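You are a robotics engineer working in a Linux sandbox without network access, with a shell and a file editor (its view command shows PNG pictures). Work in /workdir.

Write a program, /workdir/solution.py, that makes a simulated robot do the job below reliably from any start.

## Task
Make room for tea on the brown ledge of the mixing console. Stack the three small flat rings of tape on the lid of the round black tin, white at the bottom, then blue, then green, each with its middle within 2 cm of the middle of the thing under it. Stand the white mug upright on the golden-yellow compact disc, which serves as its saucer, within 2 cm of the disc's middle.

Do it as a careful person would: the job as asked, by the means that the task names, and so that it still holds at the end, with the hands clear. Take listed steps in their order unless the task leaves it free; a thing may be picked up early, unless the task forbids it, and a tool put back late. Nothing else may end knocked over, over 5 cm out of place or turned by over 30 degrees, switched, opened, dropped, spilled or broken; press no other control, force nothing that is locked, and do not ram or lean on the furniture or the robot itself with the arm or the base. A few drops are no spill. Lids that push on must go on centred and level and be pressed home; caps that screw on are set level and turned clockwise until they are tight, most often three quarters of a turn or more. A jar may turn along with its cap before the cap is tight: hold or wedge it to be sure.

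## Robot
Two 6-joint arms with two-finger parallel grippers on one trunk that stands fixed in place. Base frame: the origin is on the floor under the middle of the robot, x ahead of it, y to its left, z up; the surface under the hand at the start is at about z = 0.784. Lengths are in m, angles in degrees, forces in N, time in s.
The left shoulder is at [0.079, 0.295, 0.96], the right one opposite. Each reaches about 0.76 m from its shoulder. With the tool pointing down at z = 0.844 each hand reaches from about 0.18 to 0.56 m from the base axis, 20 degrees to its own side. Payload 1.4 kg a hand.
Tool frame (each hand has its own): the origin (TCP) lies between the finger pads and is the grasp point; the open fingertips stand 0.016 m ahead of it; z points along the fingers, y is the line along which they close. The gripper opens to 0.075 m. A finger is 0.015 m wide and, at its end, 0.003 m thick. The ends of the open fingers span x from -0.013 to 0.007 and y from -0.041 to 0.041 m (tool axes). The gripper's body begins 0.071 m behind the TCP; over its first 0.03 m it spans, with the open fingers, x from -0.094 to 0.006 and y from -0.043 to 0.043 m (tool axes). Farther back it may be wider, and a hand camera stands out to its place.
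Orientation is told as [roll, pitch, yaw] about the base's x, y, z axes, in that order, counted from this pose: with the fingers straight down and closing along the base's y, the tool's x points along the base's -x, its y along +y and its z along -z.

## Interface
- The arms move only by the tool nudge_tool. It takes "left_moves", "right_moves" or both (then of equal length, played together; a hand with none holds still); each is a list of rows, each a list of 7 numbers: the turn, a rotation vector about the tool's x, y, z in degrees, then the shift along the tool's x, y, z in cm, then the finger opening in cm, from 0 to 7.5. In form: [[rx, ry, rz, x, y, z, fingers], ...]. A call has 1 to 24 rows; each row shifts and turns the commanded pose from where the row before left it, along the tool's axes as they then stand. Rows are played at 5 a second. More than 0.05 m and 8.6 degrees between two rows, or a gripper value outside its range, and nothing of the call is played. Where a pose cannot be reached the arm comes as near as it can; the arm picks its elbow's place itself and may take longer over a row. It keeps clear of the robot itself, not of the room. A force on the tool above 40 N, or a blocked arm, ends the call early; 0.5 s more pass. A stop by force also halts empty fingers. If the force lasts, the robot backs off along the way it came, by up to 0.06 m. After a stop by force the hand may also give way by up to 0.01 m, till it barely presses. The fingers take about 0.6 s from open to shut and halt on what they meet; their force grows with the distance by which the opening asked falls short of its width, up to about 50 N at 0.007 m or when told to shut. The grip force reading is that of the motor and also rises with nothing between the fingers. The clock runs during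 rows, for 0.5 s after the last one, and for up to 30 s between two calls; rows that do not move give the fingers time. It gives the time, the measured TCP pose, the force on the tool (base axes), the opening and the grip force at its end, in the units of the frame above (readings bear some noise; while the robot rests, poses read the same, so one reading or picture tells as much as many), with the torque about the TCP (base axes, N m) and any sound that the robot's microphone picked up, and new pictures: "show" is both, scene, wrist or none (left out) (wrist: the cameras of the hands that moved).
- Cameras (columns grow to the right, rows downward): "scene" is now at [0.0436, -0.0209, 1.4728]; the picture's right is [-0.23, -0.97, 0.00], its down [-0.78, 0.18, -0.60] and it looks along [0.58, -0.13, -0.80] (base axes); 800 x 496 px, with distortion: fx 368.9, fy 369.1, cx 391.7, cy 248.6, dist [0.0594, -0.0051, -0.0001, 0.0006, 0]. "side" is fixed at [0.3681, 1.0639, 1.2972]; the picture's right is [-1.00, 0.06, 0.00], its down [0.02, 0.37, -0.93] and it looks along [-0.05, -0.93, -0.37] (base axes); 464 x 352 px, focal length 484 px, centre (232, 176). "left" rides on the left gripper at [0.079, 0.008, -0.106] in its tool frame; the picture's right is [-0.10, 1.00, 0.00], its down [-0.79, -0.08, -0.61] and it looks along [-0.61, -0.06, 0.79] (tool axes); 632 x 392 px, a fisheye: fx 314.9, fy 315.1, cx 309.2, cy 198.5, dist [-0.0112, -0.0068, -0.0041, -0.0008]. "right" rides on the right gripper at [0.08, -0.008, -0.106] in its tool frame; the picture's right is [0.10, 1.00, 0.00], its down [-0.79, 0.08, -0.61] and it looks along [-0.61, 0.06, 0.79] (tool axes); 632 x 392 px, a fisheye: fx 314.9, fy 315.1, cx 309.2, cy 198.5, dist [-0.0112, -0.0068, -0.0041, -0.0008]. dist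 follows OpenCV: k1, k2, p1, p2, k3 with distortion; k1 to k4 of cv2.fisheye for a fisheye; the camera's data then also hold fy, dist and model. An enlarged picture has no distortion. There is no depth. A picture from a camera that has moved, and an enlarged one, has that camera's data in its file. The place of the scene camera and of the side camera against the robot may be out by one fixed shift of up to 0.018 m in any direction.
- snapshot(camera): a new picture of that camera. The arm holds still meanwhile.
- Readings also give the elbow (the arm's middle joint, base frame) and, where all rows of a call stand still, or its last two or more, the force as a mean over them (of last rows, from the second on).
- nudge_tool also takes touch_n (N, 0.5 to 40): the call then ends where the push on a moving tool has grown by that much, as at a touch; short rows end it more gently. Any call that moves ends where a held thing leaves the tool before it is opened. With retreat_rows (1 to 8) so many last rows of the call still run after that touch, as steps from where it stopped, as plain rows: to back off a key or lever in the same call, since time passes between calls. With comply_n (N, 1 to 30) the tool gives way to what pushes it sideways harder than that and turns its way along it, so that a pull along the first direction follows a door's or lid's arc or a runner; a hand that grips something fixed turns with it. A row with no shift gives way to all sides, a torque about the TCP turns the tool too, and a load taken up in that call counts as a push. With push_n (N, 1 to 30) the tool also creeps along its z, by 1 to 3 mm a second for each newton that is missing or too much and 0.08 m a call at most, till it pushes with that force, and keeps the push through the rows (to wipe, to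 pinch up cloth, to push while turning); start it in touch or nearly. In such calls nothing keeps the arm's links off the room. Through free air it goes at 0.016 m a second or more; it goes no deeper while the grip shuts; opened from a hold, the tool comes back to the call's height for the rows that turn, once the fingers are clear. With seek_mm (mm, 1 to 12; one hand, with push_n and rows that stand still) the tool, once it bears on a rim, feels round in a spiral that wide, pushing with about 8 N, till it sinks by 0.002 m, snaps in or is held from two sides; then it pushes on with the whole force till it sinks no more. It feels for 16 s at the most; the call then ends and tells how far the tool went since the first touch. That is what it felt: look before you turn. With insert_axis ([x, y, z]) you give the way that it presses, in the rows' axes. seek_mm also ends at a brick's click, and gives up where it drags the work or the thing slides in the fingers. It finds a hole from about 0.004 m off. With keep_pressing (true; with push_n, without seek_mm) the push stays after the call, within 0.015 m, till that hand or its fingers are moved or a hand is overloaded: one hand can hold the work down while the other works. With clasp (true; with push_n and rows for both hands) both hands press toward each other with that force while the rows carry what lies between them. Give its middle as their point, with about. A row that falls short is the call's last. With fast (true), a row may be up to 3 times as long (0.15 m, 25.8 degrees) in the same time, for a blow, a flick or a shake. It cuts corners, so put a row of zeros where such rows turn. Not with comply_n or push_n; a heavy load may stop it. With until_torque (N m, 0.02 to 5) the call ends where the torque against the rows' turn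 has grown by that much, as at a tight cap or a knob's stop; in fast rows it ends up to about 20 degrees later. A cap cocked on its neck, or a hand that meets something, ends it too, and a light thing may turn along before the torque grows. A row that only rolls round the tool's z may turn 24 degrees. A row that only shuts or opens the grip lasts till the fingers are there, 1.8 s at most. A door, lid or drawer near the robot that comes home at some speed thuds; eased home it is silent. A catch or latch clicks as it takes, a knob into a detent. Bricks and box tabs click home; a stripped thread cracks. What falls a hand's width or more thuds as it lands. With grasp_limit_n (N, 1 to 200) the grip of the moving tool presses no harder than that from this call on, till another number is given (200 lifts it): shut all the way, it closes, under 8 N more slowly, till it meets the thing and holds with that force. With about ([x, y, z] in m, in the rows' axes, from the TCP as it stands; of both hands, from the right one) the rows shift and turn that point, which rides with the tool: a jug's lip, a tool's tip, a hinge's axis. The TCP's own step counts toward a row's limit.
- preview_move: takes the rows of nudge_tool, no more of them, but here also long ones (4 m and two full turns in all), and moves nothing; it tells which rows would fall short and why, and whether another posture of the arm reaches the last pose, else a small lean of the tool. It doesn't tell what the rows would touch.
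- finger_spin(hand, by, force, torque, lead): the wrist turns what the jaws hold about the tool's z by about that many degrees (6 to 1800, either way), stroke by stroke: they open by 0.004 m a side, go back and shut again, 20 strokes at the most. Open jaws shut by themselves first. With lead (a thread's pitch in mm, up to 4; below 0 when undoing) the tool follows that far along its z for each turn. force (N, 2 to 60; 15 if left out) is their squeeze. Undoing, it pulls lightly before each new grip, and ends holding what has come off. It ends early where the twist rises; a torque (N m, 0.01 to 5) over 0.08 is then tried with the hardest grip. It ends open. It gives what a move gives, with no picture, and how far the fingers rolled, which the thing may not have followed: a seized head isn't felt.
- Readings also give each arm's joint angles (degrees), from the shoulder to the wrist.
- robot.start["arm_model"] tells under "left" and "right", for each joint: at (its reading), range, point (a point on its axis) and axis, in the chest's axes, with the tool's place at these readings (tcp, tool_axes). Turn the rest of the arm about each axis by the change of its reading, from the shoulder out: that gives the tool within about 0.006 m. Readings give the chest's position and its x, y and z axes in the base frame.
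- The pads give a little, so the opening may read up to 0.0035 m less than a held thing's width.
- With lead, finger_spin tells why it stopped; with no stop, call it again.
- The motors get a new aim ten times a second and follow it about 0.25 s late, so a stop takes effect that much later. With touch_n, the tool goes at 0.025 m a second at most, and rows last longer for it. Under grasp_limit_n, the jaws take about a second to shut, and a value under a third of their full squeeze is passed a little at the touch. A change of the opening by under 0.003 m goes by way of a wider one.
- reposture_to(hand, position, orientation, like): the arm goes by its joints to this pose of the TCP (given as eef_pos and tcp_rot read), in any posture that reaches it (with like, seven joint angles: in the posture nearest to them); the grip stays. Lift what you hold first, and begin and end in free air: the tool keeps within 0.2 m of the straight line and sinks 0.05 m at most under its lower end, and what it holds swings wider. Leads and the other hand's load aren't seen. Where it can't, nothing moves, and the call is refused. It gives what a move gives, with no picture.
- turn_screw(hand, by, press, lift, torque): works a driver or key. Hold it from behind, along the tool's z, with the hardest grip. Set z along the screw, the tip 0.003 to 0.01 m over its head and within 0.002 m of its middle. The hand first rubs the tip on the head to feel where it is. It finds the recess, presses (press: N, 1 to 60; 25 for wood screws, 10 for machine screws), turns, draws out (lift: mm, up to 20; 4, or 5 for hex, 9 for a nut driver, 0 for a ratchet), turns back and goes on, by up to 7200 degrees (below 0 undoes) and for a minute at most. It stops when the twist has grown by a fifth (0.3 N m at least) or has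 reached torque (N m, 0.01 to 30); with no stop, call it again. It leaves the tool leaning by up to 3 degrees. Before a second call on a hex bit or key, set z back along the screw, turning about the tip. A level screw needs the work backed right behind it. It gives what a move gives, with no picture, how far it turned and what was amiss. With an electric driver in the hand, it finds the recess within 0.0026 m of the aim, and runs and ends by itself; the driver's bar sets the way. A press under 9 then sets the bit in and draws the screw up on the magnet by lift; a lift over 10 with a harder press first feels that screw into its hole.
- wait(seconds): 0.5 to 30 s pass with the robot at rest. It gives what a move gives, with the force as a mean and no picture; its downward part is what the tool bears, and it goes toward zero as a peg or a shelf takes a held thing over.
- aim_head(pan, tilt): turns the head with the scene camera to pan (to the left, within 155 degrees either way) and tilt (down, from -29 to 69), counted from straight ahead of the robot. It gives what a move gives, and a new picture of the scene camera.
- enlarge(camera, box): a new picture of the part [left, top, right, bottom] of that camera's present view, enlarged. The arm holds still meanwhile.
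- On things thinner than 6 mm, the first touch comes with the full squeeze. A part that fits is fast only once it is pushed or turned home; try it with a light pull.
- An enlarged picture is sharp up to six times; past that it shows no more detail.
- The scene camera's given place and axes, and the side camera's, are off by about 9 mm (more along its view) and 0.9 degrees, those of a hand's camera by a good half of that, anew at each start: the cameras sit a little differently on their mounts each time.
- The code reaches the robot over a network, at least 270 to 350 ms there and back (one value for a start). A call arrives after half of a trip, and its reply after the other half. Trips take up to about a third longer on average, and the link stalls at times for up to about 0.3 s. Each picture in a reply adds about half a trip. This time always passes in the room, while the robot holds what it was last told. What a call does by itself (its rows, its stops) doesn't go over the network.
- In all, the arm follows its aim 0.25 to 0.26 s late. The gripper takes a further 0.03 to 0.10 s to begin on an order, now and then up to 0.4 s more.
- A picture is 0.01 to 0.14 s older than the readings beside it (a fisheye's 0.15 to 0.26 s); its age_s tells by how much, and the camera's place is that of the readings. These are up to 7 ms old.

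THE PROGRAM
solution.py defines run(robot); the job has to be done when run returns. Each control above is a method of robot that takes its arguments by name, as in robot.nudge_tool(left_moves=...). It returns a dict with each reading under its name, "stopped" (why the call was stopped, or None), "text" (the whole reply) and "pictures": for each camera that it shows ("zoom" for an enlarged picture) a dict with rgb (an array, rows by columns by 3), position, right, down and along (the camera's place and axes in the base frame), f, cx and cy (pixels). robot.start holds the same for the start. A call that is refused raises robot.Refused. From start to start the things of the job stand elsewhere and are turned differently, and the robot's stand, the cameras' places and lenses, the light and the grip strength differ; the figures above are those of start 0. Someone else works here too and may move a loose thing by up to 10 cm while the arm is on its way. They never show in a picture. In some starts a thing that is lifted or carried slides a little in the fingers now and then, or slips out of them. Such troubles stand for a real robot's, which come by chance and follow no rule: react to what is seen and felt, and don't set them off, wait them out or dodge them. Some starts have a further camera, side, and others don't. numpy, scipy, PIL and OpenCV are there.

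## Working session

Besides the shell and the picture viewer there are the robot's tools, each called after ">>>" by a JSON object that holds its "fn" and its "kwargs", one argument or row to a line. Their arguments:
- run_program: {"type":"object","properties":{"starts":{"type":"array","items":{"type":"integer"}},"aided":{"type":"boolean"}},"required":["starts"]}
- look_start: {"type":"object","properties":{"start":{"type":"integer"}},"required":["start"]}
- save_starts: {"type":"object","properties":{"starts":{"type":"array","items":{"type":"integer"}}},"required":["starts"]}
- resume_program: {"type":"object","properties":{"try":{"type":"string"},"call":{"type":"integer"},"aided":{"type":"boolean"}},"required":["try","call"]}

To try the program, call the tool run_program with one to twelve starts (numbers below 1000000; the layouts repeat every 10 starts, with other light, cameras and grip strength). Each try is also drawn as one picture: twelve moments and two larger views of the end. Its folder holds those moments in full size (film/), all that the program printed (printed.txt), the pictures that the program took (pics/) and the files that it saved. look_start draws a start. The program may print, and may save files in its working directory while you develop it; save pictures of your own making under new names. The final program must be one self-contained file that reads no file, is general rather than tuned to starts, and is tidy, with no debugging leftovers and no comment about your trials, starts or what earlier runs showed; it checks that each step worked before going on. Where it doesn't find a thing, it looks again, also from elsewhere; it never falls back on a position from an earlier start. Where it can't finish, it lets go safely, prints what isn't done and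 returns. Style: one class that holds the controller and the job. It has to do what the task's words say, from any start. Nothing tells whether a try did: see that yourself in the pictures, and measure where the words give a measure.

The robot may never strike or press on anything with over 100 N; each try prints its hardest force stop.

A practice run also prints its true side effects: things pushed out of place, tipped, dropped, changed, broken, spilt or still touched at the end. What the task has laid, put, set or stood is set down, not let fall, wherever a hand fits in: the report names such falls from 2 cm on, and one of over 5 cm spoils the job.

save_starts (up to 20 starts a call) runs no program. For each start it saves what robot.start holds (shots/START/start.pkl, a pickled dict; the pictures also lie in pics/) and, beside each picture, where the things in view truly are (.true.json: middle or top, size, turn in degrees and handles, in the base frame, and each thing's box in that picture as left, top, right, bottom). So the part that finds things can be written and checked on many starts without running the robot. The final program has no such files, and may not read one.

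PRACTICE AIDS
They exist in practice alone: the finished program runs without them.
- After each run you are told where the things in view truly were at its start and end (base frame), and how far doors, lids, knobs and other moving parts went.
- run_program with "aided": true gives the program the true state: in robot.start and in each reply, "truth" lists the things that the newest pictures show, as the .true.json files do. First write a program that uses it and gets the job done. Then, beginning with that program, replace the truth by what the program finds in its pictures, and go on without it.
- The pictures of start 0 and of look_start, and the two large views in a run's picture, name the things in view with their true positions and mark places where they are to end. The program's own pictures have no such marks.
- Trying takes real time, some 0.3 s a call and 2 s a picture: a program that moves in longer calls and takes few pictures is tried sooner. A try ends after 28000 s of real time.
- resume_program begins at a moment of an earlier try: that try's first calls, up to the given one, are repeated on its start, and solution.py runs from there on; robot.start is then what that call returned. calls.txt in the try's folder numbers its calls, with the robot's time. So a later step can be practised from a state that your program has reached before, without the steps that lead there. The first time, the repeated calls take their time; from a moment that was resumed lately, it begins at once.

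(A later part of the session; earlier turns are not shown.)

View /workdir/pics/m.png

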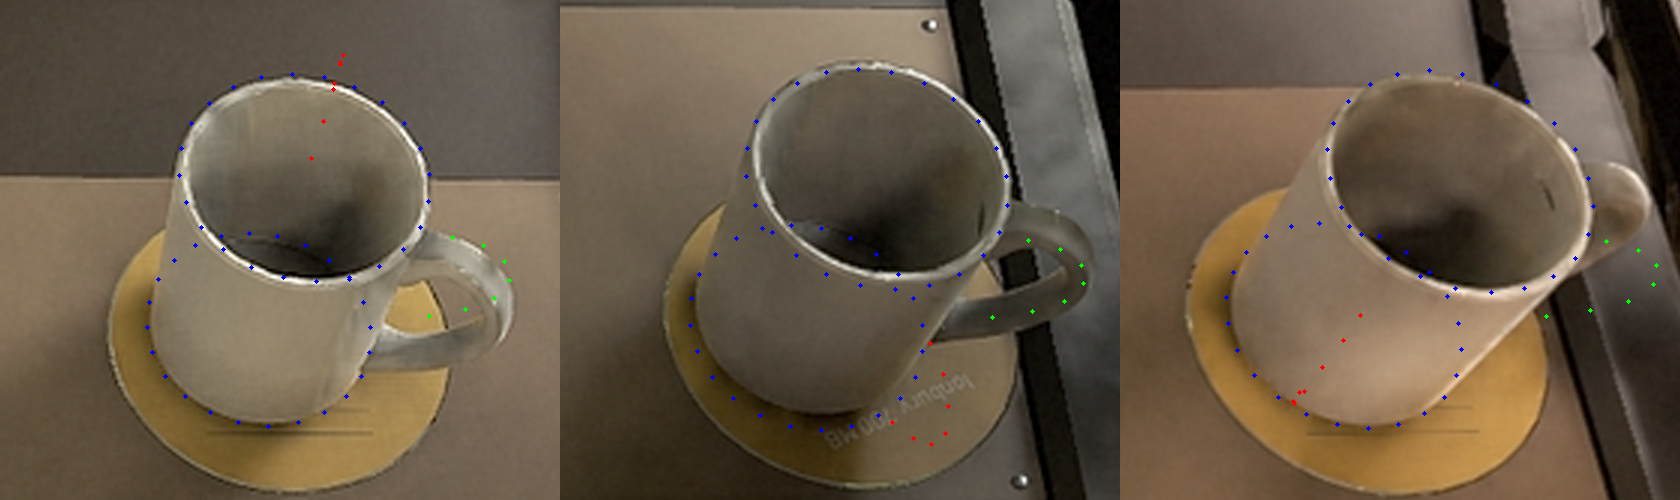

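```bash
cd /workdir && cmp solution.py main_v6.py && cmp main.py main_v6.py && wc -l solution.py && sed -n 1,420p solution.py
```

```text
1086 solution.py
"""Stack three tape rings on a tin, then stand a mug on a compact disc.

The head camera surveys the ledge before and after every step. Each grasp and
each setting down is guided by the hand's own camera, which fits the known
outline of the thing to the picture and so measures both where the thing is and
how the hand truly leans. Lengths are in metres, in the robot's base frame.
"""
from copy import copy
from itertools import product
from types import SimpleNamespace

import cv2
import numpy as np
from scipy.ndimage import maximum_filter
from scipy.spatial.transform import Rotation

UP = np.array([0.0, 0.0, 1.0])

# The things of the job. A thing's place is the middle of its foot.
RINGS = ("white", "blue", "green")
RING_R, RING_HOLE_R, RING_H = 0.0258, 0.0128, 0.007
RADIUS = dict.fromkeys(RINGS, RING_R) | {"tin": 0.0468, "disc": 0.0597, "mug": 0.039}
HEIGHT = dict.fromkeys(RINGS, RING_H) | {"tin": 0.030, "disc": 0.001, "mug": 0.095}
MUG_WALL = 0.004
MUG_HANDLE = np.array([(0.050, 0.079), (0.060, 0.078), (0.068, 0.072), (0.072, 0.062),
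                       (0.070, 0.050), (0.063, 0.040), (0.053, 0.031)])  # radius, height
MUG_OFFSET = 0.009  # axis off the disc's middle, so that mug and handle as a whole are centred too
PINCH_DEPTH = 0.026  # how far below the mug's lip the fingertips go
RING_PLAY, MUG_PLAY = 0.009, 0.010  # how far off its base's middle a thing may be left

# The console, seen from the middle of its ledge: x, y, half sizes, turn, bottom, top.
LEDGE_Z = 0.786
LEDGE_HALF = np.array([0.100, 0.2885])
FURNITURE = (
    (-0.140, 0.000, 0.035, 0.600, 0, -0.1, 0.006),    # armrest
    (0.000, 0.600, 0.100, 0.290, 0, -0.1, 0.008),     # keys and trackpad
    (0.000, -0.320, 0.300, 0.025, 0, -0.1, 0.025),    # side cheek
    (0.185, 0.278, 0.055, 0.035, 0, -0.1, 0.060),     # volume controller
    (0.430, 0.000, 0.200, 0.600, 0, -0.1, 0.070),     # equaliser
    (0.125, -0.350, 0.180, 0.125, 42, 0.140, 0.195),  # laptop on its stand
)

# The robot. Hand measures are in the tool frame, y counted from a finger's inner face.
SHOULDER = {"left": np.array([0.06, 0.30, 0.96]), "right": np.array([0.06, -0.30, 0.96])}
UPPER_ARM, FOREARM, WRIST_LINK = 0.264, 0.252, 0.074
WRIST = np.array([-0.044, 0.0, -0.1664])
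CAMERA = np.array([0.080, 0.0, -0.106])
TIP = np.array([0.0055, 0.0, 0.0152])  # the fingers' lowest corner when the hand leans forward
FINGER_OUTLINE = np.array([(-0.020, 0, -0.001), (-0.0055, 0, 0.0148), (0.005, 0, 0.0152),
                           (0.0058, 0.0024, 0.0152), (0.0049, 0.0077, -0.0103),
                           (0.0016, 0.0198, -0.0335)])
FINGER_SECTIONS = ((0.0152, -0.006, 0.0025), (0.002, -0.018, 0.0055), (-0.010, -0.033, 0.008),
                   (-0.022, -0.050, 0.015), (-0.034, -0.070, 0.023), (-0.043, -0.094, 0.032),
                   (-0.060, -0.094, 0.032))  # z, front x, thickness
HAND_BOXES = (((-0.094, -0.05, -0.085), (0.006, 0.05, -0.060)),    # rail
              ((-0.094, -0.03, -0.140), (-0.014, 0.03, -0.085)),   # motor
              ((-0.150, -0.04, -0.200), (-0.014, 0.04, -0.130)),   # wrist
              ((-0.014, -0.01, -0.130), (0.070, 0.01, -0.115)),    # camera stalk
              ((0.066, -0.02, -0.135), (0.100, 0.02, -0.100)))     # camera

# The handling of each kind of thing.
OPEN = {"ring": 0.068, "mug": 0.044}
RELEASE = {"ring": 0.064, "mug": 0.030}
HELD_WIDTH = {"ring": (0.035, 0.056), "mug": (0.0012, 0.020)}
GRIP_N = {"ring": 25, "mug": 60}
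GRIP_PLAY = {"ring": (0.005, 0.007, 0.0035), "mug": (0.007, 0.007, 0.007)}  # ahead, aside, up
HOVER = {"ring": 0.024, "mug": 0.050}  # how high over its seat a load is brought
SINK = {"ring": 0.012, "mug": 0.036}   # how much lower it may hang as the arm sags and it slides

FREE_LAG = 0.0125  # an arm that stays farther above its aim has met something
MAX_LAG = 0.021    # how far below the soft arm its aim may lie, which bounds its push
CLEAR = 0.55       # the quality of a fit whose outline leaves no doubt
ATTEMPTS = 16      # steps in all, those that fail included
IDLE_ATTEMPTS = 3  # surveys in a row that lead to no step


def turn(vector):
    """Rotation matrix of a rotation vector in radians."""
    return Rotation.from_rotvec(vector).as_matrix()


def turn_of(matrix):
    return Rotation.from_matrix(matrix).as_rotvec()


def orientation(roll, pitch, yaw):
    """The tool's axes for roll, pitch and yaw in degrees, as the robot counts them."""
    base = Rotation.from_euler("xyz", [roll, pitch, yaw], degrees=True).as_matrix()
    return base @ np.diag([-1.0, 1.0, -1.0])


def heading(degrees):
    return np.array([np.cos(np.radians(degrees)), np.sin(np.radians(degrees)), 0.0])


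def bearing(vector):
    return np.degrees(np.arctan2(vector[1], vector[0]))


def flat_distance(a, b):
    return float(np.hypot(*(a - b)[:2]))


def uprighting(axis):
    """The shortest turn that sets an axis upright, as a rotation vector."""
    normal = np.cross(axis, UP)
    return normal * np.arctan2(np.linalg.norm(normal), axis[2]) / (np.linalg.norm(normal) + 1e-12)


def circle(radius, height, count):
    """Points of a level circle about the z axis, and their tangents."""
    angle = np.linspace(0, 2 * np.pi, count, endpoint=False)
    cos, sin, zero = np.cos(angle), np.sin(angle), np.zeros(count)
    return np.c_[radius * cos, radius * sin, zero + height], np.c_[-sin, cos, zero]


def polyline(corners, counts):
    """Points along a chain of lines, and their tangents."""
    corners = np.asarray(corners, float)
    points, tangents = [], []
    for a, b, count in zip(corners, corners[1:], counts):
        points.append(a + np.outer((np.arange(count) + 0.5) / count, b - a))
        tangents.append(np.tile((b - a) / np.linalg.norm(b - a), (count, 1)))
    return np.vstack(points), np.vstack(tangents)


def joined(parts):
    return tuple(np.vstack(column) for column in zip(*parts))


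def kind_of(name):
    return "ring" if name in RINGS else name


def label(name):
    return f"{name} ring" if name in RINGS else name


def body(name):
    """Points on a round thing's two rims, from the middle of its foot."""
    return np.vstack([circle(RADIUS[name], height, 24)[0] for height in (0, HEIGHT[name])])


def handle_points(degrees, aside=0.0):
    """Points along the mug's handle when it stands at a bearing, from the middle of the mug's foot."""
    return (np.outer(MUG_HANDLE[:, 0], heading(degrees)) + np.outer(MUG_HANDLE[:, 1], UP)
            + aside * heading(degrees + 90))


class TeaLedge:
    """The controller and the job. A step that goes wrong raises RuntimeError and is tried anew."""

    def __init__(self, robot):
        self.robot = robot
        self.readings = dict(robot.start)
        self.hands = {side: self.new_hand(side) for side in SHOULDER}
        self.ledge = None       # the ledge's middle and turn
        self.head = None        # the head's pan and tilt, and its whole view from there
        self.places = {}        # where the things were last surveyed
        self.handle = 0.0       # bearing of the mug's handle
        self.stack = []         # the rings on the tin, from the bottom up

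    # ------------------------------------------------------------------ moving

    def new_hand(self, side):
        hand = SimpleNamespace(
            side=side, opening=0.075, parked=False,
            mount=None,          # where the fingers are for the hand's camera
            level=np.eye(3),     # from the turn that the joints read to the true one
            shift=np.zeros(3),   # from the survey's places to those that the joints read
            misses=[],           # the places and yaws at which a step went wrong
            load=None)           # the held thing: its name, and its foot and axis from the fingertips
        hand.aim_pos, hand.aim_rot = self.read_pose(hand)
        return hand

    def read_pose(self, hand):
        return (np.array(self.readings[f"{hand.side}_eef_pos"]),
                orientation(*self.readings[f"{hand.side}_tcp_rot"]))

    def pose(self, hand):
        """The fingertips' place and the tool's axes, with the lean that the camera measured."""
        pos, rot = self.read_pose(hand)
        rot = hand.level @ rot
        return pos + rot @ TIP, rot

    def play(self, hand, rows, **options):
        reply = self.robot.nudge_tool(**{f"{hand.side}_moves": rows}, **options)
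        self.readings.update(reply)
        return reply["stopped"]

    def move(self, hand, tip, rot, step=0.03, **options):
        """Take the fingertips straight to a pose, easing in and out, by about a step a row."""
        hand.parked = False
        start_pos, start_rot = hand.aim_pos, hand.aim_rot
        shift = tip - rot @ TIP - start_pos
        swing = turn_of(start_rot.T @ hand.level.T @ rot)
        count = 2 + int(np.ceil(max(np.linalg.norm(shift) / step, np.linalg.norm(swing) / np.radians(5.5))))
        marks = np.linspace(0, 1, count + 1)
        marks -= 0.4 * np.sin(2 * np.pi * marks) / (2 * np.pi)
        rows = [[*np.degrees(swing * (b - a)),
                 *((start_rot @ turn(swing * a)).T @ shift * (b - a) * 100), hand.opening * 100]
                for a, b in zip(marks, marks[1:])]
        stopped = None
        for first in range(0, count, 24):
            stopped = stopped or self.play(hand, np.array(rows[first:first + 24]).tolist(), **options)
        got = self.read_pose(hand)[0] - start_pos
        share = np.clip(got @ shift / (shift @ shift + 1e-9), 0, 1) if stopped else 1.0
        hand.aim_pos, hand.aim_rot = start_pos + share * shift, start_rot @ turn(share * swing)
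        self.check_hold(hand)
        if "touch_n" not in options and (stopped or np.linalg.norm(got - shift) > 0.04):
            raise RuntimeError(f"the {hand.side} hand did not get there: {stopped or 'it fell short'}")

    def set_fingers(self, hand, opening, **options):
        hand.opening = opening
        self.play(hand, [[0, 0, 0, 0, 0, 0, opening * 100]] * 3, **options)

    def check_hold(self, hand):
        """Make sure by the fingers' opening that the load is still between them."""
        if hand.load:
            low, high = HELD_WIDTH[kind_of(hand.load.name)]
            if not low <= self.readings[f"{hand.side}_opening"] <= high:
                name, hand.load = hand.load.name, None
                raise RuntimeError(f"the {label(name)} is not in the fingers")

    def lower(self, hand, tip, rot, touch):
        """Come down on a point in stages, steering out the arm's drift.

        With touch, aim a little lower till the soft arm stays behind. After a touch, meant or
        early, take the push off again.
        """
        bias, last, early = np.zeros(3), 0.007 if touch else 0.0, False
        for height in (0.030, 0.016, last, last, last, last):
            goal = tip + height * UP
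            error = goal - self.pose(hand)[0]
            astray = height == last and np.linalg.norm(error[:2] if touch else error) > 0.0025
            if error[2] < -0.003 or astray:
                self.move(hand, goal + bias, rot, step=0.008)
                error = goal - self.pose(hand)[0]
                early = -(error + bias)[2] > FREE_LAG
                if early:
                    break
                bias = np.clip(bias + np.clip(error, -0.008, 0.008), -0.014, 0.014)
        for depth in (0.005, 0.008, 0.011) if touch and not early else ():
            self.move(hand, tip + bias - depth * UP, rot, step=0.004)
            above = self.pose(hand)[0][2] - tip[2]
            if (above < 0.0025 and above + depth > 0.0035) or above + depth - bias[2] > MAX_LAG:
                break
        if touch or early:
            self.move(hand, np.r_[(tip + bias)[:2], self.pose(hand)[0][2]], rot)

    def rise(self, hand, height):
        tip = self.pose(hand)[0]
        if tip[2] < height:
            self.move(hand, np.r_[tip[:2], height], hand.level @ hand.aim_rot, step=0.012)

    @staticmethod
    def gate(hand, point):
        """A high pose near the robot, on the way between the park and a point."""
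        yaw = bearing(point - SHOULDER[hand.side])
        yaw = max(yaw, 15) if hand.side == "right" else yaw
        return SHOULDER[hand.side] + 0.24 * heading(yaw) + 0.06 * UP, orientation(0, -15, yaw)

    def park(self, hand):
        """Draw the empty hand up, back and aside, out of the head camera's view."""
        if hand.parked:
            return
        tip = self.pose(hand)[0]
        self.rise(hand, min(tip[2] + 0.04, LEDGE_Z + 0.125))
        tip, rot = self.pose(hand)
        if tip[2] < LEDGE_Z + 0.115:
            back = tip - rot[:, 2] * (LEDGE_Z + 0.135 - tip[2]) / -rot[2, 2]
            self.move(hand, back, hand.level @ hand.aim_rot)
        hand.opening = OPEN["ring"]
        if tip[2] < 1.0 and (hand.side == "right" or tip[2] < 0.93):
            self.move(hand, *self.gate(hand, tip))
        yaw = 42 if hand.side == "left" else -42
        self.move(hand, SHOULDER[hand.side] + 0.20 * heading(yaw) + 0.06 * UP, orientation(0, -10, yaw))
        hand.parked = True

    # ---------------------------------------------------------------- pictures

    @staticmethod
    def new_view(picture):
        return SimpleNamespace(
            pos=np.array(picture["position"]), model=picture.get("model"), dist=picture.get("dist"),
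            axes=np.array([picture["right"], picture["down"], picture["along"]]),
            focal=np.array([picture["f"], picture.get("fy", picture["f"])]),
            centre=np.array([picture["cx"], picture["cy"]]),
            image=np.log(picture["rgb"].astype(np.float32) + 15),
            free=np.ones(picture["rgb"].shape[:2], np.uint8), tensors={})

    def picture(self, camera, box=None):
        if box is None:
            return self.new_view(self.robot.snapshot(camera=camera)["pictures"][camera])
        reply = self.robot.enlarge(camera=camera, box=[int(edge) for edge in box])
        return self.new_view(reply["pictures"]["zoom"])

    def hand_view(self, hand, subject=None):
        """A picture of the hand's camera, placed by the fingers it shows, with those masked.

        With a subject, it is enlarged so far that this thing fits in when it is at the fingers.
        """
        box = (150, 0, 470, 320) if subject in ("mug", "disc") else (180, 0, 440, 260)
        view = self.picture(hand.side, box if subject else None)
        pos, rot = self.read_pose(hand)
        view.pos, view.axes = rot.T @ (view.pos - pos), view.axes @ rot
        opening = self.readings[f"{hand.side}_opening"]
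        if hand.mount is None:
            hand.mount = self.find_mount(view, opening)
        shift, swing = hand.mount
        view.pos, view.axes = swing.T @ (view.pos - shift), view.axes @ swing
        for part in self.hand_parts(opening)[:-len(HAND_BOXES) + 1]:
            self.hide(view, part)
        rot = hand.level @ rot
        view.pos, view.axes = pos + rot @ view.pos, view.axes @ rot.T
        return view

    def find_mount(self, view, opening):
        """Where the fingers truly are for this camera: a shift and a turn in the tool frame."""
        outline = joined(polyline((FINGER_OUTLINE + [0, opening / 2, 0]) * [1, side, 1], (8, 5, 2, 10, 10))
                         for side in (1, -1))
        across, along = np.arange(-0.016, 0.0161, 0.001), np.arange(-0.021, 0.0211, 0.003)
        shifts = np.stack(np.meshgrid(across, across, along), -1).reshape(-1, 3) @ view.axes
        scores = self.edge_scores(view, shifts[:, None] + outline[0], outline[1], 0.0006).mean(1)
        fit = self.refine(view, lambda eye: outline, shifts[scores.argmax()], 0.02, (0.01,) * 3, 0.0015)
        if fit.quality < 0.3:
            raise RuntimeError("the fingers are not to be made out in the hand's camera")
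        return fit.pos, fit.rot

    @staticmethod
    def project(view, points):
        x, y, z = np.moveaxis((points - view.pos) @ view.axes.T, -1, 0)
        if view.model == "fisheye":
            radius = np.hypot(x, y) + 1e-12
            angle = np.arctan2(radius, z)
            scale = angle * np.polyval([*view.dist[::-1], 1], np.minimum(angle, 1.3) ** 2) / radius
        else:
            scale = 1 / np.maximum(z, 1e-3)
            if view.model == "radial":
                square = np.minimum((x * x + y * y) * scale ** 2, 4)
                scale = scale * np.polyval([view.dist[4], view.dist[1], view.dist[0], 1], square)
        return np.stack([x * scale, y * scale], -1) * view.focal + view.centre

    def hide(self, view, points):
        """Leave the picture of a convex body out of all later fits."""
        hull = cv2.convexHull(np.clip(self.project(view, points), -4000, 4000).astype(np.int32))
        cv2.fillConvexPoly(view.free, hull, 0)
        cv2.polylines(view.free, [hull], True, 0, int(view.focal[0] / 110) + 2)

    @staticmethod
    def lookup(view, image, pixels):
        """An image's values at pixels, and which of those are in plain view."""
        rows, columns = view.free.shape
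        u, v = np.rint(pixels[..., 0]).astype(int), np.rint(pixels[..., 1]).astype(int)
        inside = (u > 1) & (u < columns - 2) & (v > 1) & (v < rows - 2)
        u, v = u * inside, v * inside
        return image[v, u], inside & (view.free[v, u] > 0)

    @staticmethod
    def pixels_per_metre(view, points):
        return view.focal[0] / np.linalg.norm(points.reshape(-1, 3).mean(0) - view.pos)

    def directions(self, view, points, tangents):
        pixels = self.project(view, points)
        along = self.project(view, points + 1e-4 * tangents) - pixels
        return pixels, along / (np.linalg.norm(along, axis=-1, keepdims=True) + 1e-12)

    def edge_scores(self, view, points, tangents, blur):
        """For each outline point, how clearly an edge runs along it: up to 1, and 0 where hidden."""
        sigma = round(max(0.8, blur * self.pixels_per_metre(view, points)), 1)
        if sigma not in view.tensors:
            smooth = cv2.GaussianBlur(view.image, (0, 0), sigma)
            gx, gy = (cv2.Sobel(smooth, -1, *order, scale=sigma / 8) for order in ((1, 0), (0, 1)))
            view.tensors[sigma] = np.dstack([(a * b).sum(2) for a, b in ((gx, gx), (gx, gy), (gy, gy))])
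        pixels, along = self.directions(view, points, tangents)
        tensor, seen = self.lookup(view, view.tensors[sigma], pixels)
        (xx, xy, yy), (tx, ty) = np.moveaxis(tensor, -1, 0), np.moveaxis(along, -1, 0)
        lengthwise = np.sqrt(np.abs(tx * tx * xx + 2 * tx * ty * xy + ty * ty * yy))
        crosswise = np.sqrt(np.abs(xx + yy - lengthwise ** 2))
        return seen * (crosswise - lengthwise) / (crosswise + lengthwise + 0.04)

    def nearest_edges(self, view, smooth, points, tangents, reach):
        """The edges beside outline points: their pixels, their normals and how clear they are."""
        pixels, along = self.directions(view, points, tangents)
        normals = np.c_[-along[:, 1], along[:, 0]]
        offsets = np.arange(-np.ceil(reach) - 1, np.ceil(reach) + 1.01, 0.5)
        lines = pixels[:, None] + offsets[:, None] * normals[:, None]
        profile = sum(cv2.remap(smooth, (lines + aside * along[:, None]).astype(np.float32), None,
                                cv2.INTER_LINEAR, borderMode=cv2.BORDER_REPLICATE)
                      for aside in (-1.5, 0, 1.5)) / 3
        slope = np.linalg.norm(profile[:, 2:] - profile[:, :-2], axis=2)
        before, here, after = slope[:, :-2], slope[:, 1:-1], slope[:, 2:]
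        usable = (here >= after) & (here > before) & self.lookup(view, view.free, lines[:, 2:-2])[1]
        merit = usable * here / (here + 0.06) * np.exp(-0.5 * (offsets[2:-2] / reach) ** 2)
        best = np.arange(len(points)), merit.argmax(1)
        bend = before[best] - 2 * here[best] + after[best] - 1e-9
        offset = offsets[2:-2][best[1]] + 0.25 * np.clip((before[best] - after[best]) / bend, -1, 1)
        weight = here[best] / (here[best] + 0.04) * usable[best] * self.lookup(view, view.free, pixels)[1]
        return pixels + offset[:, None] * normals, normals, weight

    def refine(self, view, outline, start, shift_sigma, turn_sigma, reach):
        """Fit an outline's pose to the edges near it, held loosely to where it started."""
        scale = self.pixels_per_metre(view, start)
        smooth = cv2.GaussianBlur(view.image, (0, 0), max(0.7, 0.0002 * scale))
        prior = np.diag(1 / np.r_[np.ones(3) * shift_sigma, turn_sigma])
        noise = max(0.4, 0.0003 * scale)
        pos, rot = start.copy(), np.eye(3)
        for narrowing in (1, 1, 0.7, 0.7, 0.5, 0.5, 0.3, 0.3, 0.2):
            width = max(1.2, reach * narrowing * scale)
            points, tangents = (part @ rot.T for part in outline(rot.T @ (view.pos - pos)))
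            edges, normals, weight = self.nearest_edges(view, smooth, pos + points, tangents, width)
            for _ in range(3):
                pixels = self.project(view, pos + points)
                nudges = [*np.eye(3), *(np.cross(axis, points) for axis in np.eye(3))]
                jacobian = np.column_stack([((self.project(view, pos + points + 1e-5 * nudge) - pixels)
                                             * normals).sum(1) / 1e-5 for nudge in nudges])
                miss = ((edges - pixels) * normals).sum(1)
                trust = weight / noise / np.sqrt(1 + (2.5 * miss / width) ** 2) * 0.5
                change = np.linalg.lstsq(np.vstack([trust[:, None] * jacobian, prior]),
                                         np.r_[trust * miss, -prior @ np.r_[pos - start, turn_of(rot)]],
```

```bash
cd /workdir && sed -n 420,780p solution.py
```

```text
                                         np.r_[trust * miss, -prior @ np.r_[pos - start, turn_of(rot)]],
                                         rcond=None)[0]
                pos, rot, points = pos + change[:3], turn(change[3:]) @ rot, points @ turn(change[3:]).T
        points, tangents = (part @ rot.T for part in outline(rot.T @ (view.pos - pos)))
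        seen = self.lookup(view, view.free, self.project(view, pos + points))[1]
        quality = self.edge_scores(view, pos + points, tangents, 0.0004).sum() / max(seen.sum(), 1)
        return SimpleNamespace(pos=pos, rot=rot, quality=quality, seen=seen.mean())

    # ---------------------------------------------------------- finding things

    @staticmethod
    def outline(name, eye, count=48):
        """The edges of a thing that show from an eye, given from the middle of its foot."""
        radius, height = RADIUS[name], HEIGHT[name]
        rim, tangents = circle(radius, height, count)
        if name == "mug":  # the near lip stands out against the inside only
            rim[rim[:, :2] @ eye[:2] > radius ** 2, :2] *= 1 - MUG_WALL / radius
        parts = [(rim, tangents)]
        if name != "disc":
            foot, tangents = circle(radius - 0.0005 * (name == "mug"), 0.003 * (name == "mug"), count)
            near = foot[:, :2] @ eye[:2] > radius ** 2
            parts.append((foot[near], tangents[near]))
        if name in RINGS:
            floor, tangents = circle(RING_HOLE_R, 0, count // 2)
            through = np.hypot(*(floor + (eye - floor) * height / eye[2])[:, :2].T) < RING_HOLE_R - 0.0015
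            parts += [circle(RING_HOLE_R, height, count // 2), (floor[through], tangents[through])]
        elif name == "disc":
            parts.append(circle(0.018, height, count // 4))
        else:
            spread = np.degrees(np.arccos(min(1.0, radius / np.hypot(*eye[:2]))))
            for side in (spread, -spread):
                edge = radius * heading(bearing(eye) + side)
                parts.append(polyline([edge + 0.1 * height * UP, edge + 0.9 * height * UP],
                                      [int(count * height * 3) + 1]))
        return joined(parts)

    def colours(self, view, name, fit):
        """The logarithm of the colours that show on a thing, and of those beside it."""
        radius, height = RADIUS[name], HEIGHT[name]
        eye = fit.rot.T @ (view.pos - fit.pos)
        rim = circle(radius, 0, 32)[0]
        near = rim @ eye > 0
        if name in ("tin", "mug"):
            own = np.vstack([rim[rim @ eye > 0.4 * radius * np.hypot(*eye[:2])] + share * height * UP
                             for share in (0.3, 0.5, 0.7)])
        else:
            own = np.vstack([rim * share + height * UP for share in (0.65, 0.75, 0.85)])
        beside = rim * (1 + 0.008 / radius) + np.outer(~near, height * UP)
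        smooth = cv2.blur(view.image, (3, 3))
        samples = (self.lookup(view, smooth, self.project(view, fit.pos + points @ fit.rot.T))
                   for points in (own, beside[near] if name == "tin" else beside))
        return [values[seen] for values, seen in samples]

    def looks_like(self, view, name, fit):
        """Whether the colours at a fitted outline, and round it, are those of the named thing."""
        on_it, round_it = self.colours(view, name, fit)
        if min(len(on_it), len(round_it)) < 3:
            return False
        own = np.median(on_it, 0)
        red, green, blue = own - np.median(round_it, 0)
        if name in RINGS and fit.quality < 0.6 and np.ptp(np.percentile(on_it.max(1), (15, 85))) > 0.45:
            return False
        is_green = own[1] - max(own[0], own[2]) > 0.06 and green - red > 0.15
        is_blue = own[2] - own[0] > 0.15 and own[2] > own[1] and blue - red > 0.4
        return {"green": is_green, "blue": is_blue,
                "white": green > -0.15 and blue - red > -0.2 and not is_green and not is_blue,
                "mug": green > -0.5 and blue - red > -0.25, "tin": red < -0.2,
                "disc": own[1] - own[2] > 0.2 and green - blue > 0.1}[name]

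    def candidates(self, view, name, middle, half, heights):
        """The places within a rectangle where a thing's outline matches the picture best."""
        step = 0.002 if name in RINGS else 0.003
        xs, ys = (np.arange(-size, size + step / 2, step) for size in np.ones(2) * half)
        grid = middle + np.stack(np.meshgrid(xs, ys, heights, indexing="ij"), -1)
        eye = view.pos - middle
        points, tangents = self.outline(name, np.array([max(np.hypot(*eye[:2]), 0.07), 0, eye[2]]), 20)
        scores = []
        for places in np.array_split(grid.reshape(-1, 3), 1 + grid.size // 12000):
            toward = np.arctan2(*(view.pos - places)[:, 1::-1].T)
            facing = Rotation.from_euler("z", toward).as_matrix().transpose(0, 2, 1)
            scores.append(self.edge_scores(view, places[:, None] + points @ facing, tangents @ facing,
                                           0.65 * step).mean(1))
        scores = np.concatenate(scores).reshape(grid.shape[:3])
        peaks = (scores == maximum_filter(scores, (5, 5, 1))) & (scores > 0.1)
        return grid[peaks][np.argsort(-scores[peaks])]

    def find(self, view, name, middle, half, heights=(0.0,), lean=0.08, lift=0.012, starts=None):
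        """The pose of a thing near a place, or None where the picture does not show it there.

        Lean and lift tell how far it may be from upright and from the heights tried.
        Close by the place, a very clear outline counts even where glare hides the colour.
        """
        if starts is None:
            starts = self.candidates(view, name, middle, half, heights)
        best_score, best = 0.33, None
        for start in starts[:7]:
            fit = self.refine(view, lambda eye: self.outline(name, eye), start, (0.012, 0.012, lift),
                              (lean, lean, 1e-4), 0.003)
            score = fit.quality * (fit.seen > (0.15 if lift < 0.002 else 0.25))
            if not self.looks_like(view, name, fit):
                score -= 0.2 if np.max(half) < 0.02 else 1
            if score > best_score:
                best_score, best = score, fit
        return best

    def find_askew(self, view, name, middle, half, heights, lean):
        """As find, but a ring that shows poorly lying level is also tried tilted every way."""
        best = self.find(view, name, middle, half, heights, lean)
        if name not in RINGS or (best and best.quality > CLEAR):
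            return best
        for angle, towards in product((0.25, 0.55), range(0, 360, 45)):
            tilt, tilted = turn(angle * heading(towards)), copy(view)
            tilted.pos, tilted.axes = middle + (view.pos - middle) @ tilt, view.axes @ tilt
            fit = self.find(tilted, name, middle, min(half, 0.03), heights)
            if fit and fit.quality > max(CLEAR, best.quality if best else 0):
                fit.pos, fit.rot = middle + tilt @ (fit.pos - middle), tilt @ fit.rot
                best = fit
        return best

    def find_ledge(self, view):
        """The middle and turn of the brown ledge, or None where the picture does not show it."""
        corners = np.array([(-1, -1, 0), (1, -1, 0), (1, 1, 0), (-1, 1, 0), (-1, -1, 0)]) * [*LEDGE_HALF, 0]
        points, tangents = polyline(corners, (20, 30, 20, 30))
        grid = np.stack(np.meshgrid(np.arange(0.3, 0.6, 0.004), np.arange(-0.22, 0.22, 0.004), [LEDGE_Z]), -1)
        grid = grid.reshape(-1, 3)
        redness = cv2.blur(2 * view.image[..., 0] - view.image[..., 2], (7, 7))
        outward = np.cross(tangents, UP) * 0.012
        best_score, best = 0.15, None
        for yaw in np.radians(np.arange(-8, 8.1, 2)):
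            rot = turn(yaw * UP)
            outlines = grid[:, None] + points @ rot.T
            inner, outer = (self.lookup(view, redness, self.project(view, outlines + aside @ rot.T))[0]
                            for aside in (-outward, outward))
            scores = (self.edge_scores(view, outlines, tangents @ rot.T, 0.004)
                      + np.clip(inner - outer, -0.3, 0.3)).mean(1)
            if scores.max() > best_score:
                best_score, best = scores.max(), SimpleNamespace(pos=grid[scores.argmax()], rot=rot)
        return best

    def find_handle(self, view, pos):
        """The bearing at which the mug's handle stands out lightest from what lies beside it."""
        bearings = np.arange(-180, 180, 5)
        points = pos + np.array([handle_points(degrees) for degrees in bearings])
        light, seen = self.lookup(view, cv2.blur(view.image[..., 2], (3, 3)), self.project(view, points))
        beside = np.maximum(np.roll(light, 5, 0), np.roll(light, -5, 0))
        return float(bearings[(np.clip(light - beside, -0.5, 0.8) * seen).sum(1).argmax()])

    @staticmethod
    def at_height(view, pos, height):
        """A place slid along its line of sight to a known height."""
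        return view.pos + (pos - view.pos) * (height - view.pos[2]) / (pos[2] - view.pos[2])

    def scan(self, view, found):
        """Add the things that a picture shows to those found so far. Tall ones hide the others."""
        middle, half = self.ledge.pos, LEDGE_HALF + [0.06, 0.05]
        for name in ("mug", "tin", "disc"):
            known = name in found
            fit = self.find(view, name, *((found[name], 0.03) if known else (middle, half)), lean=0.03)
            if fit is None:
                continue
            if not known:
                found[name] = self.at_height(view, fit.pos, LEDGE_Z)
            if name == "tin":
                self.scan_lid(view, fit.pos, found)
            if name != "disc":
                self.hide(view, fit.pos + body(name) @ fit.rot.T)
            if name == "mug":
                self.handle = self.handle if known else self.find_handle(view, fit.pos)
                self.hide(view, fit.pos + np.vstack([handle_points(self.handle, aside) + lift * UP
                                                     for aside in (-0.01, 0.01) for lift in (-0.007, 0.007)]))
        starts = self.candidates(view, RINGS[0], middle, half, (0.0,))
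        for name in RINGS:
            fit = name not in found and self.find(view, name, middle, half, lean=0.03, starts=starts)
            if fit and fit.quality > 0.48:
                found[name] = self.at_height(view, fit.pos, LEDGE_Z)

    def scan_lid(self, view, tin, found):
        """Add the rings that show on the tin's lid, from the top of the stack down."""
        for name in [ring for ring in RINGS if ring not in self.stack] + self.stack[::-1]:
            below = self.stack.index(name) if name in self.stack else len(self.stack)
            seat = tin + (HEIGHT["tin"] + below * RING_H) * UP
            fit = name not in found and self.find(view, name, seat, 0.044, lean=0.05)
            offset = fit and self.at_height(view, fit.pos, seat[2]) - tin
            if fit and np.hypot(*offset[:2]) < RADIUS["tin"]:
                found[name] = found["tin"] + offset
                self.hide(view, fit.pos + body(name) @ fit.rot.T)

    def head_view(self, pan, tilt):
        """An enlarged picture of the ledge from the head, or None where the ledge does not show."""
        if self.head is None or self.head.aim != (pan, tilt):
            reply = self.robot.aim_head(pan=pan, tilt=tilt)
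            self.readings.update(reply)
            self.head = SimpleNamespace(aim=(pan, tilt), view=self.new_view(reply["pictures"]["scene"]))
        self.ledge = self.ledge or self.find_ledge(self.head.view)
        return self.ledge and self.picture("scene", self.ledge_box(self.head.view))

    def views(self):
        """Pictures of the ledge, from ever more places for as long as more are asked for."""
        for pan, tilt in ((0, 60), (-12, 54)):
            view = self.head_view(pan, tilt)
            if view:
                yield view
        for side, across, yaw in (("left", 0.14, -50), ("right", -0.10, 50),
                                  ("left", 0.20, 0), ("right", -0.14, 20)) if self.ledge else ():
            hand = self.hands[side]
            tip = self.ledge.pos + self.ledge.rot @ [0.0, across, 0.15]
            self.move(hand, *self.gate(hand, tip))
            self.move(hand, tip, orientation(0, -32, yaw))
            view = self.hand_view(hand)
            self.park(hand)
            yield view

    def ledge_box(self, view):
        corners = [(x, y, z) for x in (-0.17, 0.19) for y in (-0.35, 0.35) for z in (0, 0.03)]
        pixels = self.project(view, self.ledge.pos + np.array(corners) @ self.ledge.rot.T)
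        return [*np.maximum(pixels.min(0), 0), *np.minimum(pixels.max(0), view.free.shape[::-1])]

    def survey(self):
        """Clear the view, then find the large things, what is stacked on the tin and the next ring."""
        for hand in self.hands.values():
            self.park(hand)
        found = {}
        for view in self.views():
            self.scan(view, found)
            on_tin = [name for name in RINGS if name in found and found[name][2] > LEDGE_Z + 0.02]
            stack = [name for name in self.stack if name in on_tin or name not in found]
            stack += [name for name in on_tin if name not in stack]
            wanted = ["mug", "tin", "disc", *stack[-1:]]
            if tuple(stack) == RINGS[:len(stack)]:
                wanted += RINGS[len(stack):len(stack) + 1]
            missing = [name for name in wanted if name not in found]
            if not missing:
                self.places, self.stack = found, stack
                return
        self.places = {}
        raise RuntimeError("not found: " + (", ".join(map(label, missing)) if self.ledge else "the ledge"))

    def sight(self, hand, name, near, half):
        """Measure a thing with the hand's camera, and from it how the hand truly leans."""
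        view = self.hand_view(hand, None if half > 0.1 else name)
        self.hide_foreground(hand, view, name, near)
        if hand.load:
            self.sight_load(hand, view)
        if hand.load and name == "disc":  # mostly hidden, but known to lie level with the mug's old place
            fit = self.find(view, name, near, half, lean=0.02, lift=0.001)
        else:
            heights = (-0.012, 0.0, 0.012) if half > 0.02 else (0.0,)
            fit = self.find_askew(view, name, near, half, heights, lean=0.04 if hand.load else 0.08)
        if fit is None:  # a ring that has just gone behind something is still where it was last seen
            return near if name in RINGS and half < 0.02 and self.in_view(view, name, near) < 0.5 else None
        if name in RINGS and (fit.seen < 0.6 or np.linalg.norm(turn_of(fit.rot)) > np.radians(8)):
            return fit.pos  # half hidden or leaning itself, it tells nothing about the hand's lean
        tcp = self.read_pose(hand)[0]
        hand.level = fit.rot.T @ hand.level
        return tcp + fit.rot.T @ (fit.pos - tcp)

    def in_view(self, view, name, pos):
        """The share of a thing that a picture would show at a place."""
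        return self.lookup(view, view.free, self.project(view, pos + body(name)))[1].mean()

    def hide_foreground(self, hand, view, name, near):
        """Mask the tall things that stand between the hand's camera and a thing."""
        for group in (["mug"], ["tin", *self.stack]):
            pos = self.places[group[0]] + hand.shift
            held = hand.load and hand.load.name in group
            in_front = flat_distance(pos, view.pos) < flat_distance(near, view.pos)
            if in_front and not held and name not in group:
                self.hide(view, hand.shift + np.vstack([self.places[other] + body(other)
                                                        for other in group if other in self.places]))

    def as_surveyed(self, hand, name):
        """Whether the hand's camera shows the large things round a thing where they were surveyed."""
        view = self.hand_view(hand)
        shown = []
        for other in ("mug", "tin", "disc"):
            pos = self.places[other] + hand.shift
            close = other != name and flat_distance(self.places[other], self.places[name]) < 0.25
            if close and self.in_view(view, other, pos) > 0.5:
                shown.append(self.find(view, other, pos, 0.012) is not None)
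            if other != "disc":
                self.hide(view, pos + body(other))
        return any(shown) and all(shown)

    def sight_load(self, hand, view):
        """Measure how the held thing sits in the fingers, and mask it."""
        load = hand.load
        tip, rot = self.pose(hand)
        foot, lean = tip + rot @ load.foot, turn(-uprighting(rot @ load.axis))
        slides = -np.arange(0, SINK[kind_of(load.name)], 0.006)
        fit = self.find_askew(view, load.name, foot, 0.012, slides, lean=0.2)
        if fit:
            foot, lean = fit.pos, fit.rot
            load.foot, load.axis = rot.T @ (foot - tip), rot.T @ lean[:, 2]
        self.hide(view, foot + body(load.name) @ lean.T)

    # ---------------------------------------------------------------- planning

    @staticmethod
    def hand_parts(opening):
        """The hand as convex bodies, each given by points on its edges, in the tool frame."""
        parts = []
        for side in (1, -1):
            sections = [np.array([(x, side * (opening / 2 + y), z) for x in np.linspace(front, 0.0058, 5)
                                  for y in (0, thick)]) for z, front, thick in FINGER_SECTIONS]
            parts += [np.vstack(pair) for pair in zip(sections, sections[1:])]
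        for low, high in HAND_BOXES:
            axes = [np.linspace(a, b, count) for a, b, count in zip(low, high, (5, 4, 2))]
            parts.append(np.stack(np.meshgrid(*axes), -1).reshape(-1, 3))
        return parts

    def obstacles(self, without):
        """Upright rounded boxes: middle, half sizes, rounding, bearing, bottom, top."""
        yaw = bearing(self.ledge.rot[:, 0])
        boxes = [(self.ledge.pos + self.ledge.rot @ [x, y, 0], (dx, dy), 0, yaw + angle,
                  LEDGE_Z + bottom, LEDGE_Z + top) for x, y, dx, dy, angle, bottom, top in FURNITURE]
        for name, pos in self.places.items():
            if name not in (*without, "disc", "spot"):
                boxes.append((pos, (0, 0), RADIUS[name], 0, 0, pos[2] + HEIGHT[name]))
        if "mug" not in without:
            boxes.append((self.places["mug"] + 0.055 * heading(self.handle), (0.016, 0), 0.007,
                          self.handle, LEDGE_Z + 0.02, LEDGE_Z + 0.085))
        return boxes

    @staticmethod
    def gaps(points, obstacles):
        """How near a cloud of points comes to each obstacle."""
        gaps = []
        for middle, half, rounding, yaw, bottom, top in obstacles:
            outside = np.abs((points - middle) @ np.array([heading(yaw), heading(yaw + 90)]).T) - half
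            across = np.hypot(*np.maximum(outside, 0).T) + np.minimum(outside.max(1), 0) - rounding
            outside = np.c_[across, np.maximum(bottom - points[:, 2], points[:, 2] - top)]
            gaps.append((np.hypot(*np.maximum(outside, 0).T) + np.minimum(outside.max(1), 0)).min())
        return np.array(gaps)

    @staticmethod
    def reach_margin(hand, tip, rot):
        """How far the arm is from full stretch at a pose; below zero where a joint forbids it."""
        wrist = tip + rot @ (WRIST - TIP) - SHOULDER[hand.side]
        outward = heading(bearing(wrist))
        pitch = np.arctan2(rot[2, 2], rot[:, 2] @ outward)
        run = wrist @ outward - 0.02 - WRIST_LINK * np.cos(pitch)
        lift = wrist[2] - WRIST_LINK * np.sin(pitch)
        span = np.hypot(run, lift)
        bend = np.arccos(np.clip((FOREARM ** 2 + span ** 2 - UPPER_ARM ** 2) / (2 * FOREARM * span), -1, 1))
        if np.degrees(np.arctan2(lift, run) - bend - pitch) > 98:
            return -1.0
        return UPPER_ARM + FOREARM - span

    @staticmethod
    def grip_offset(name, yaw, tilt, side):
        """From a thing's foot to the fingertips that hold it."""
        if name in RINGS:
            return -0.003 * heading(yaw)
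        return (side * (RADIUS["mug"] - MUG_WALL / 2) * heading(yaw + 90)
                - (0.016 - 0.00055 * tilt) * heading(yaw) + (HEIGHT["mug"] - PINCH_DEPTH) * UP)

    @staticmethod
    def outlook(name, foot, yaw):
        """From where the fingertips' camera first looks at a thing, above everything on the ledge."""
        return np.r_[foot[:2], LEDGE_Z + (0.15 if name == "mug" else 0.13)] - 0.075 * heading(yaw)
```

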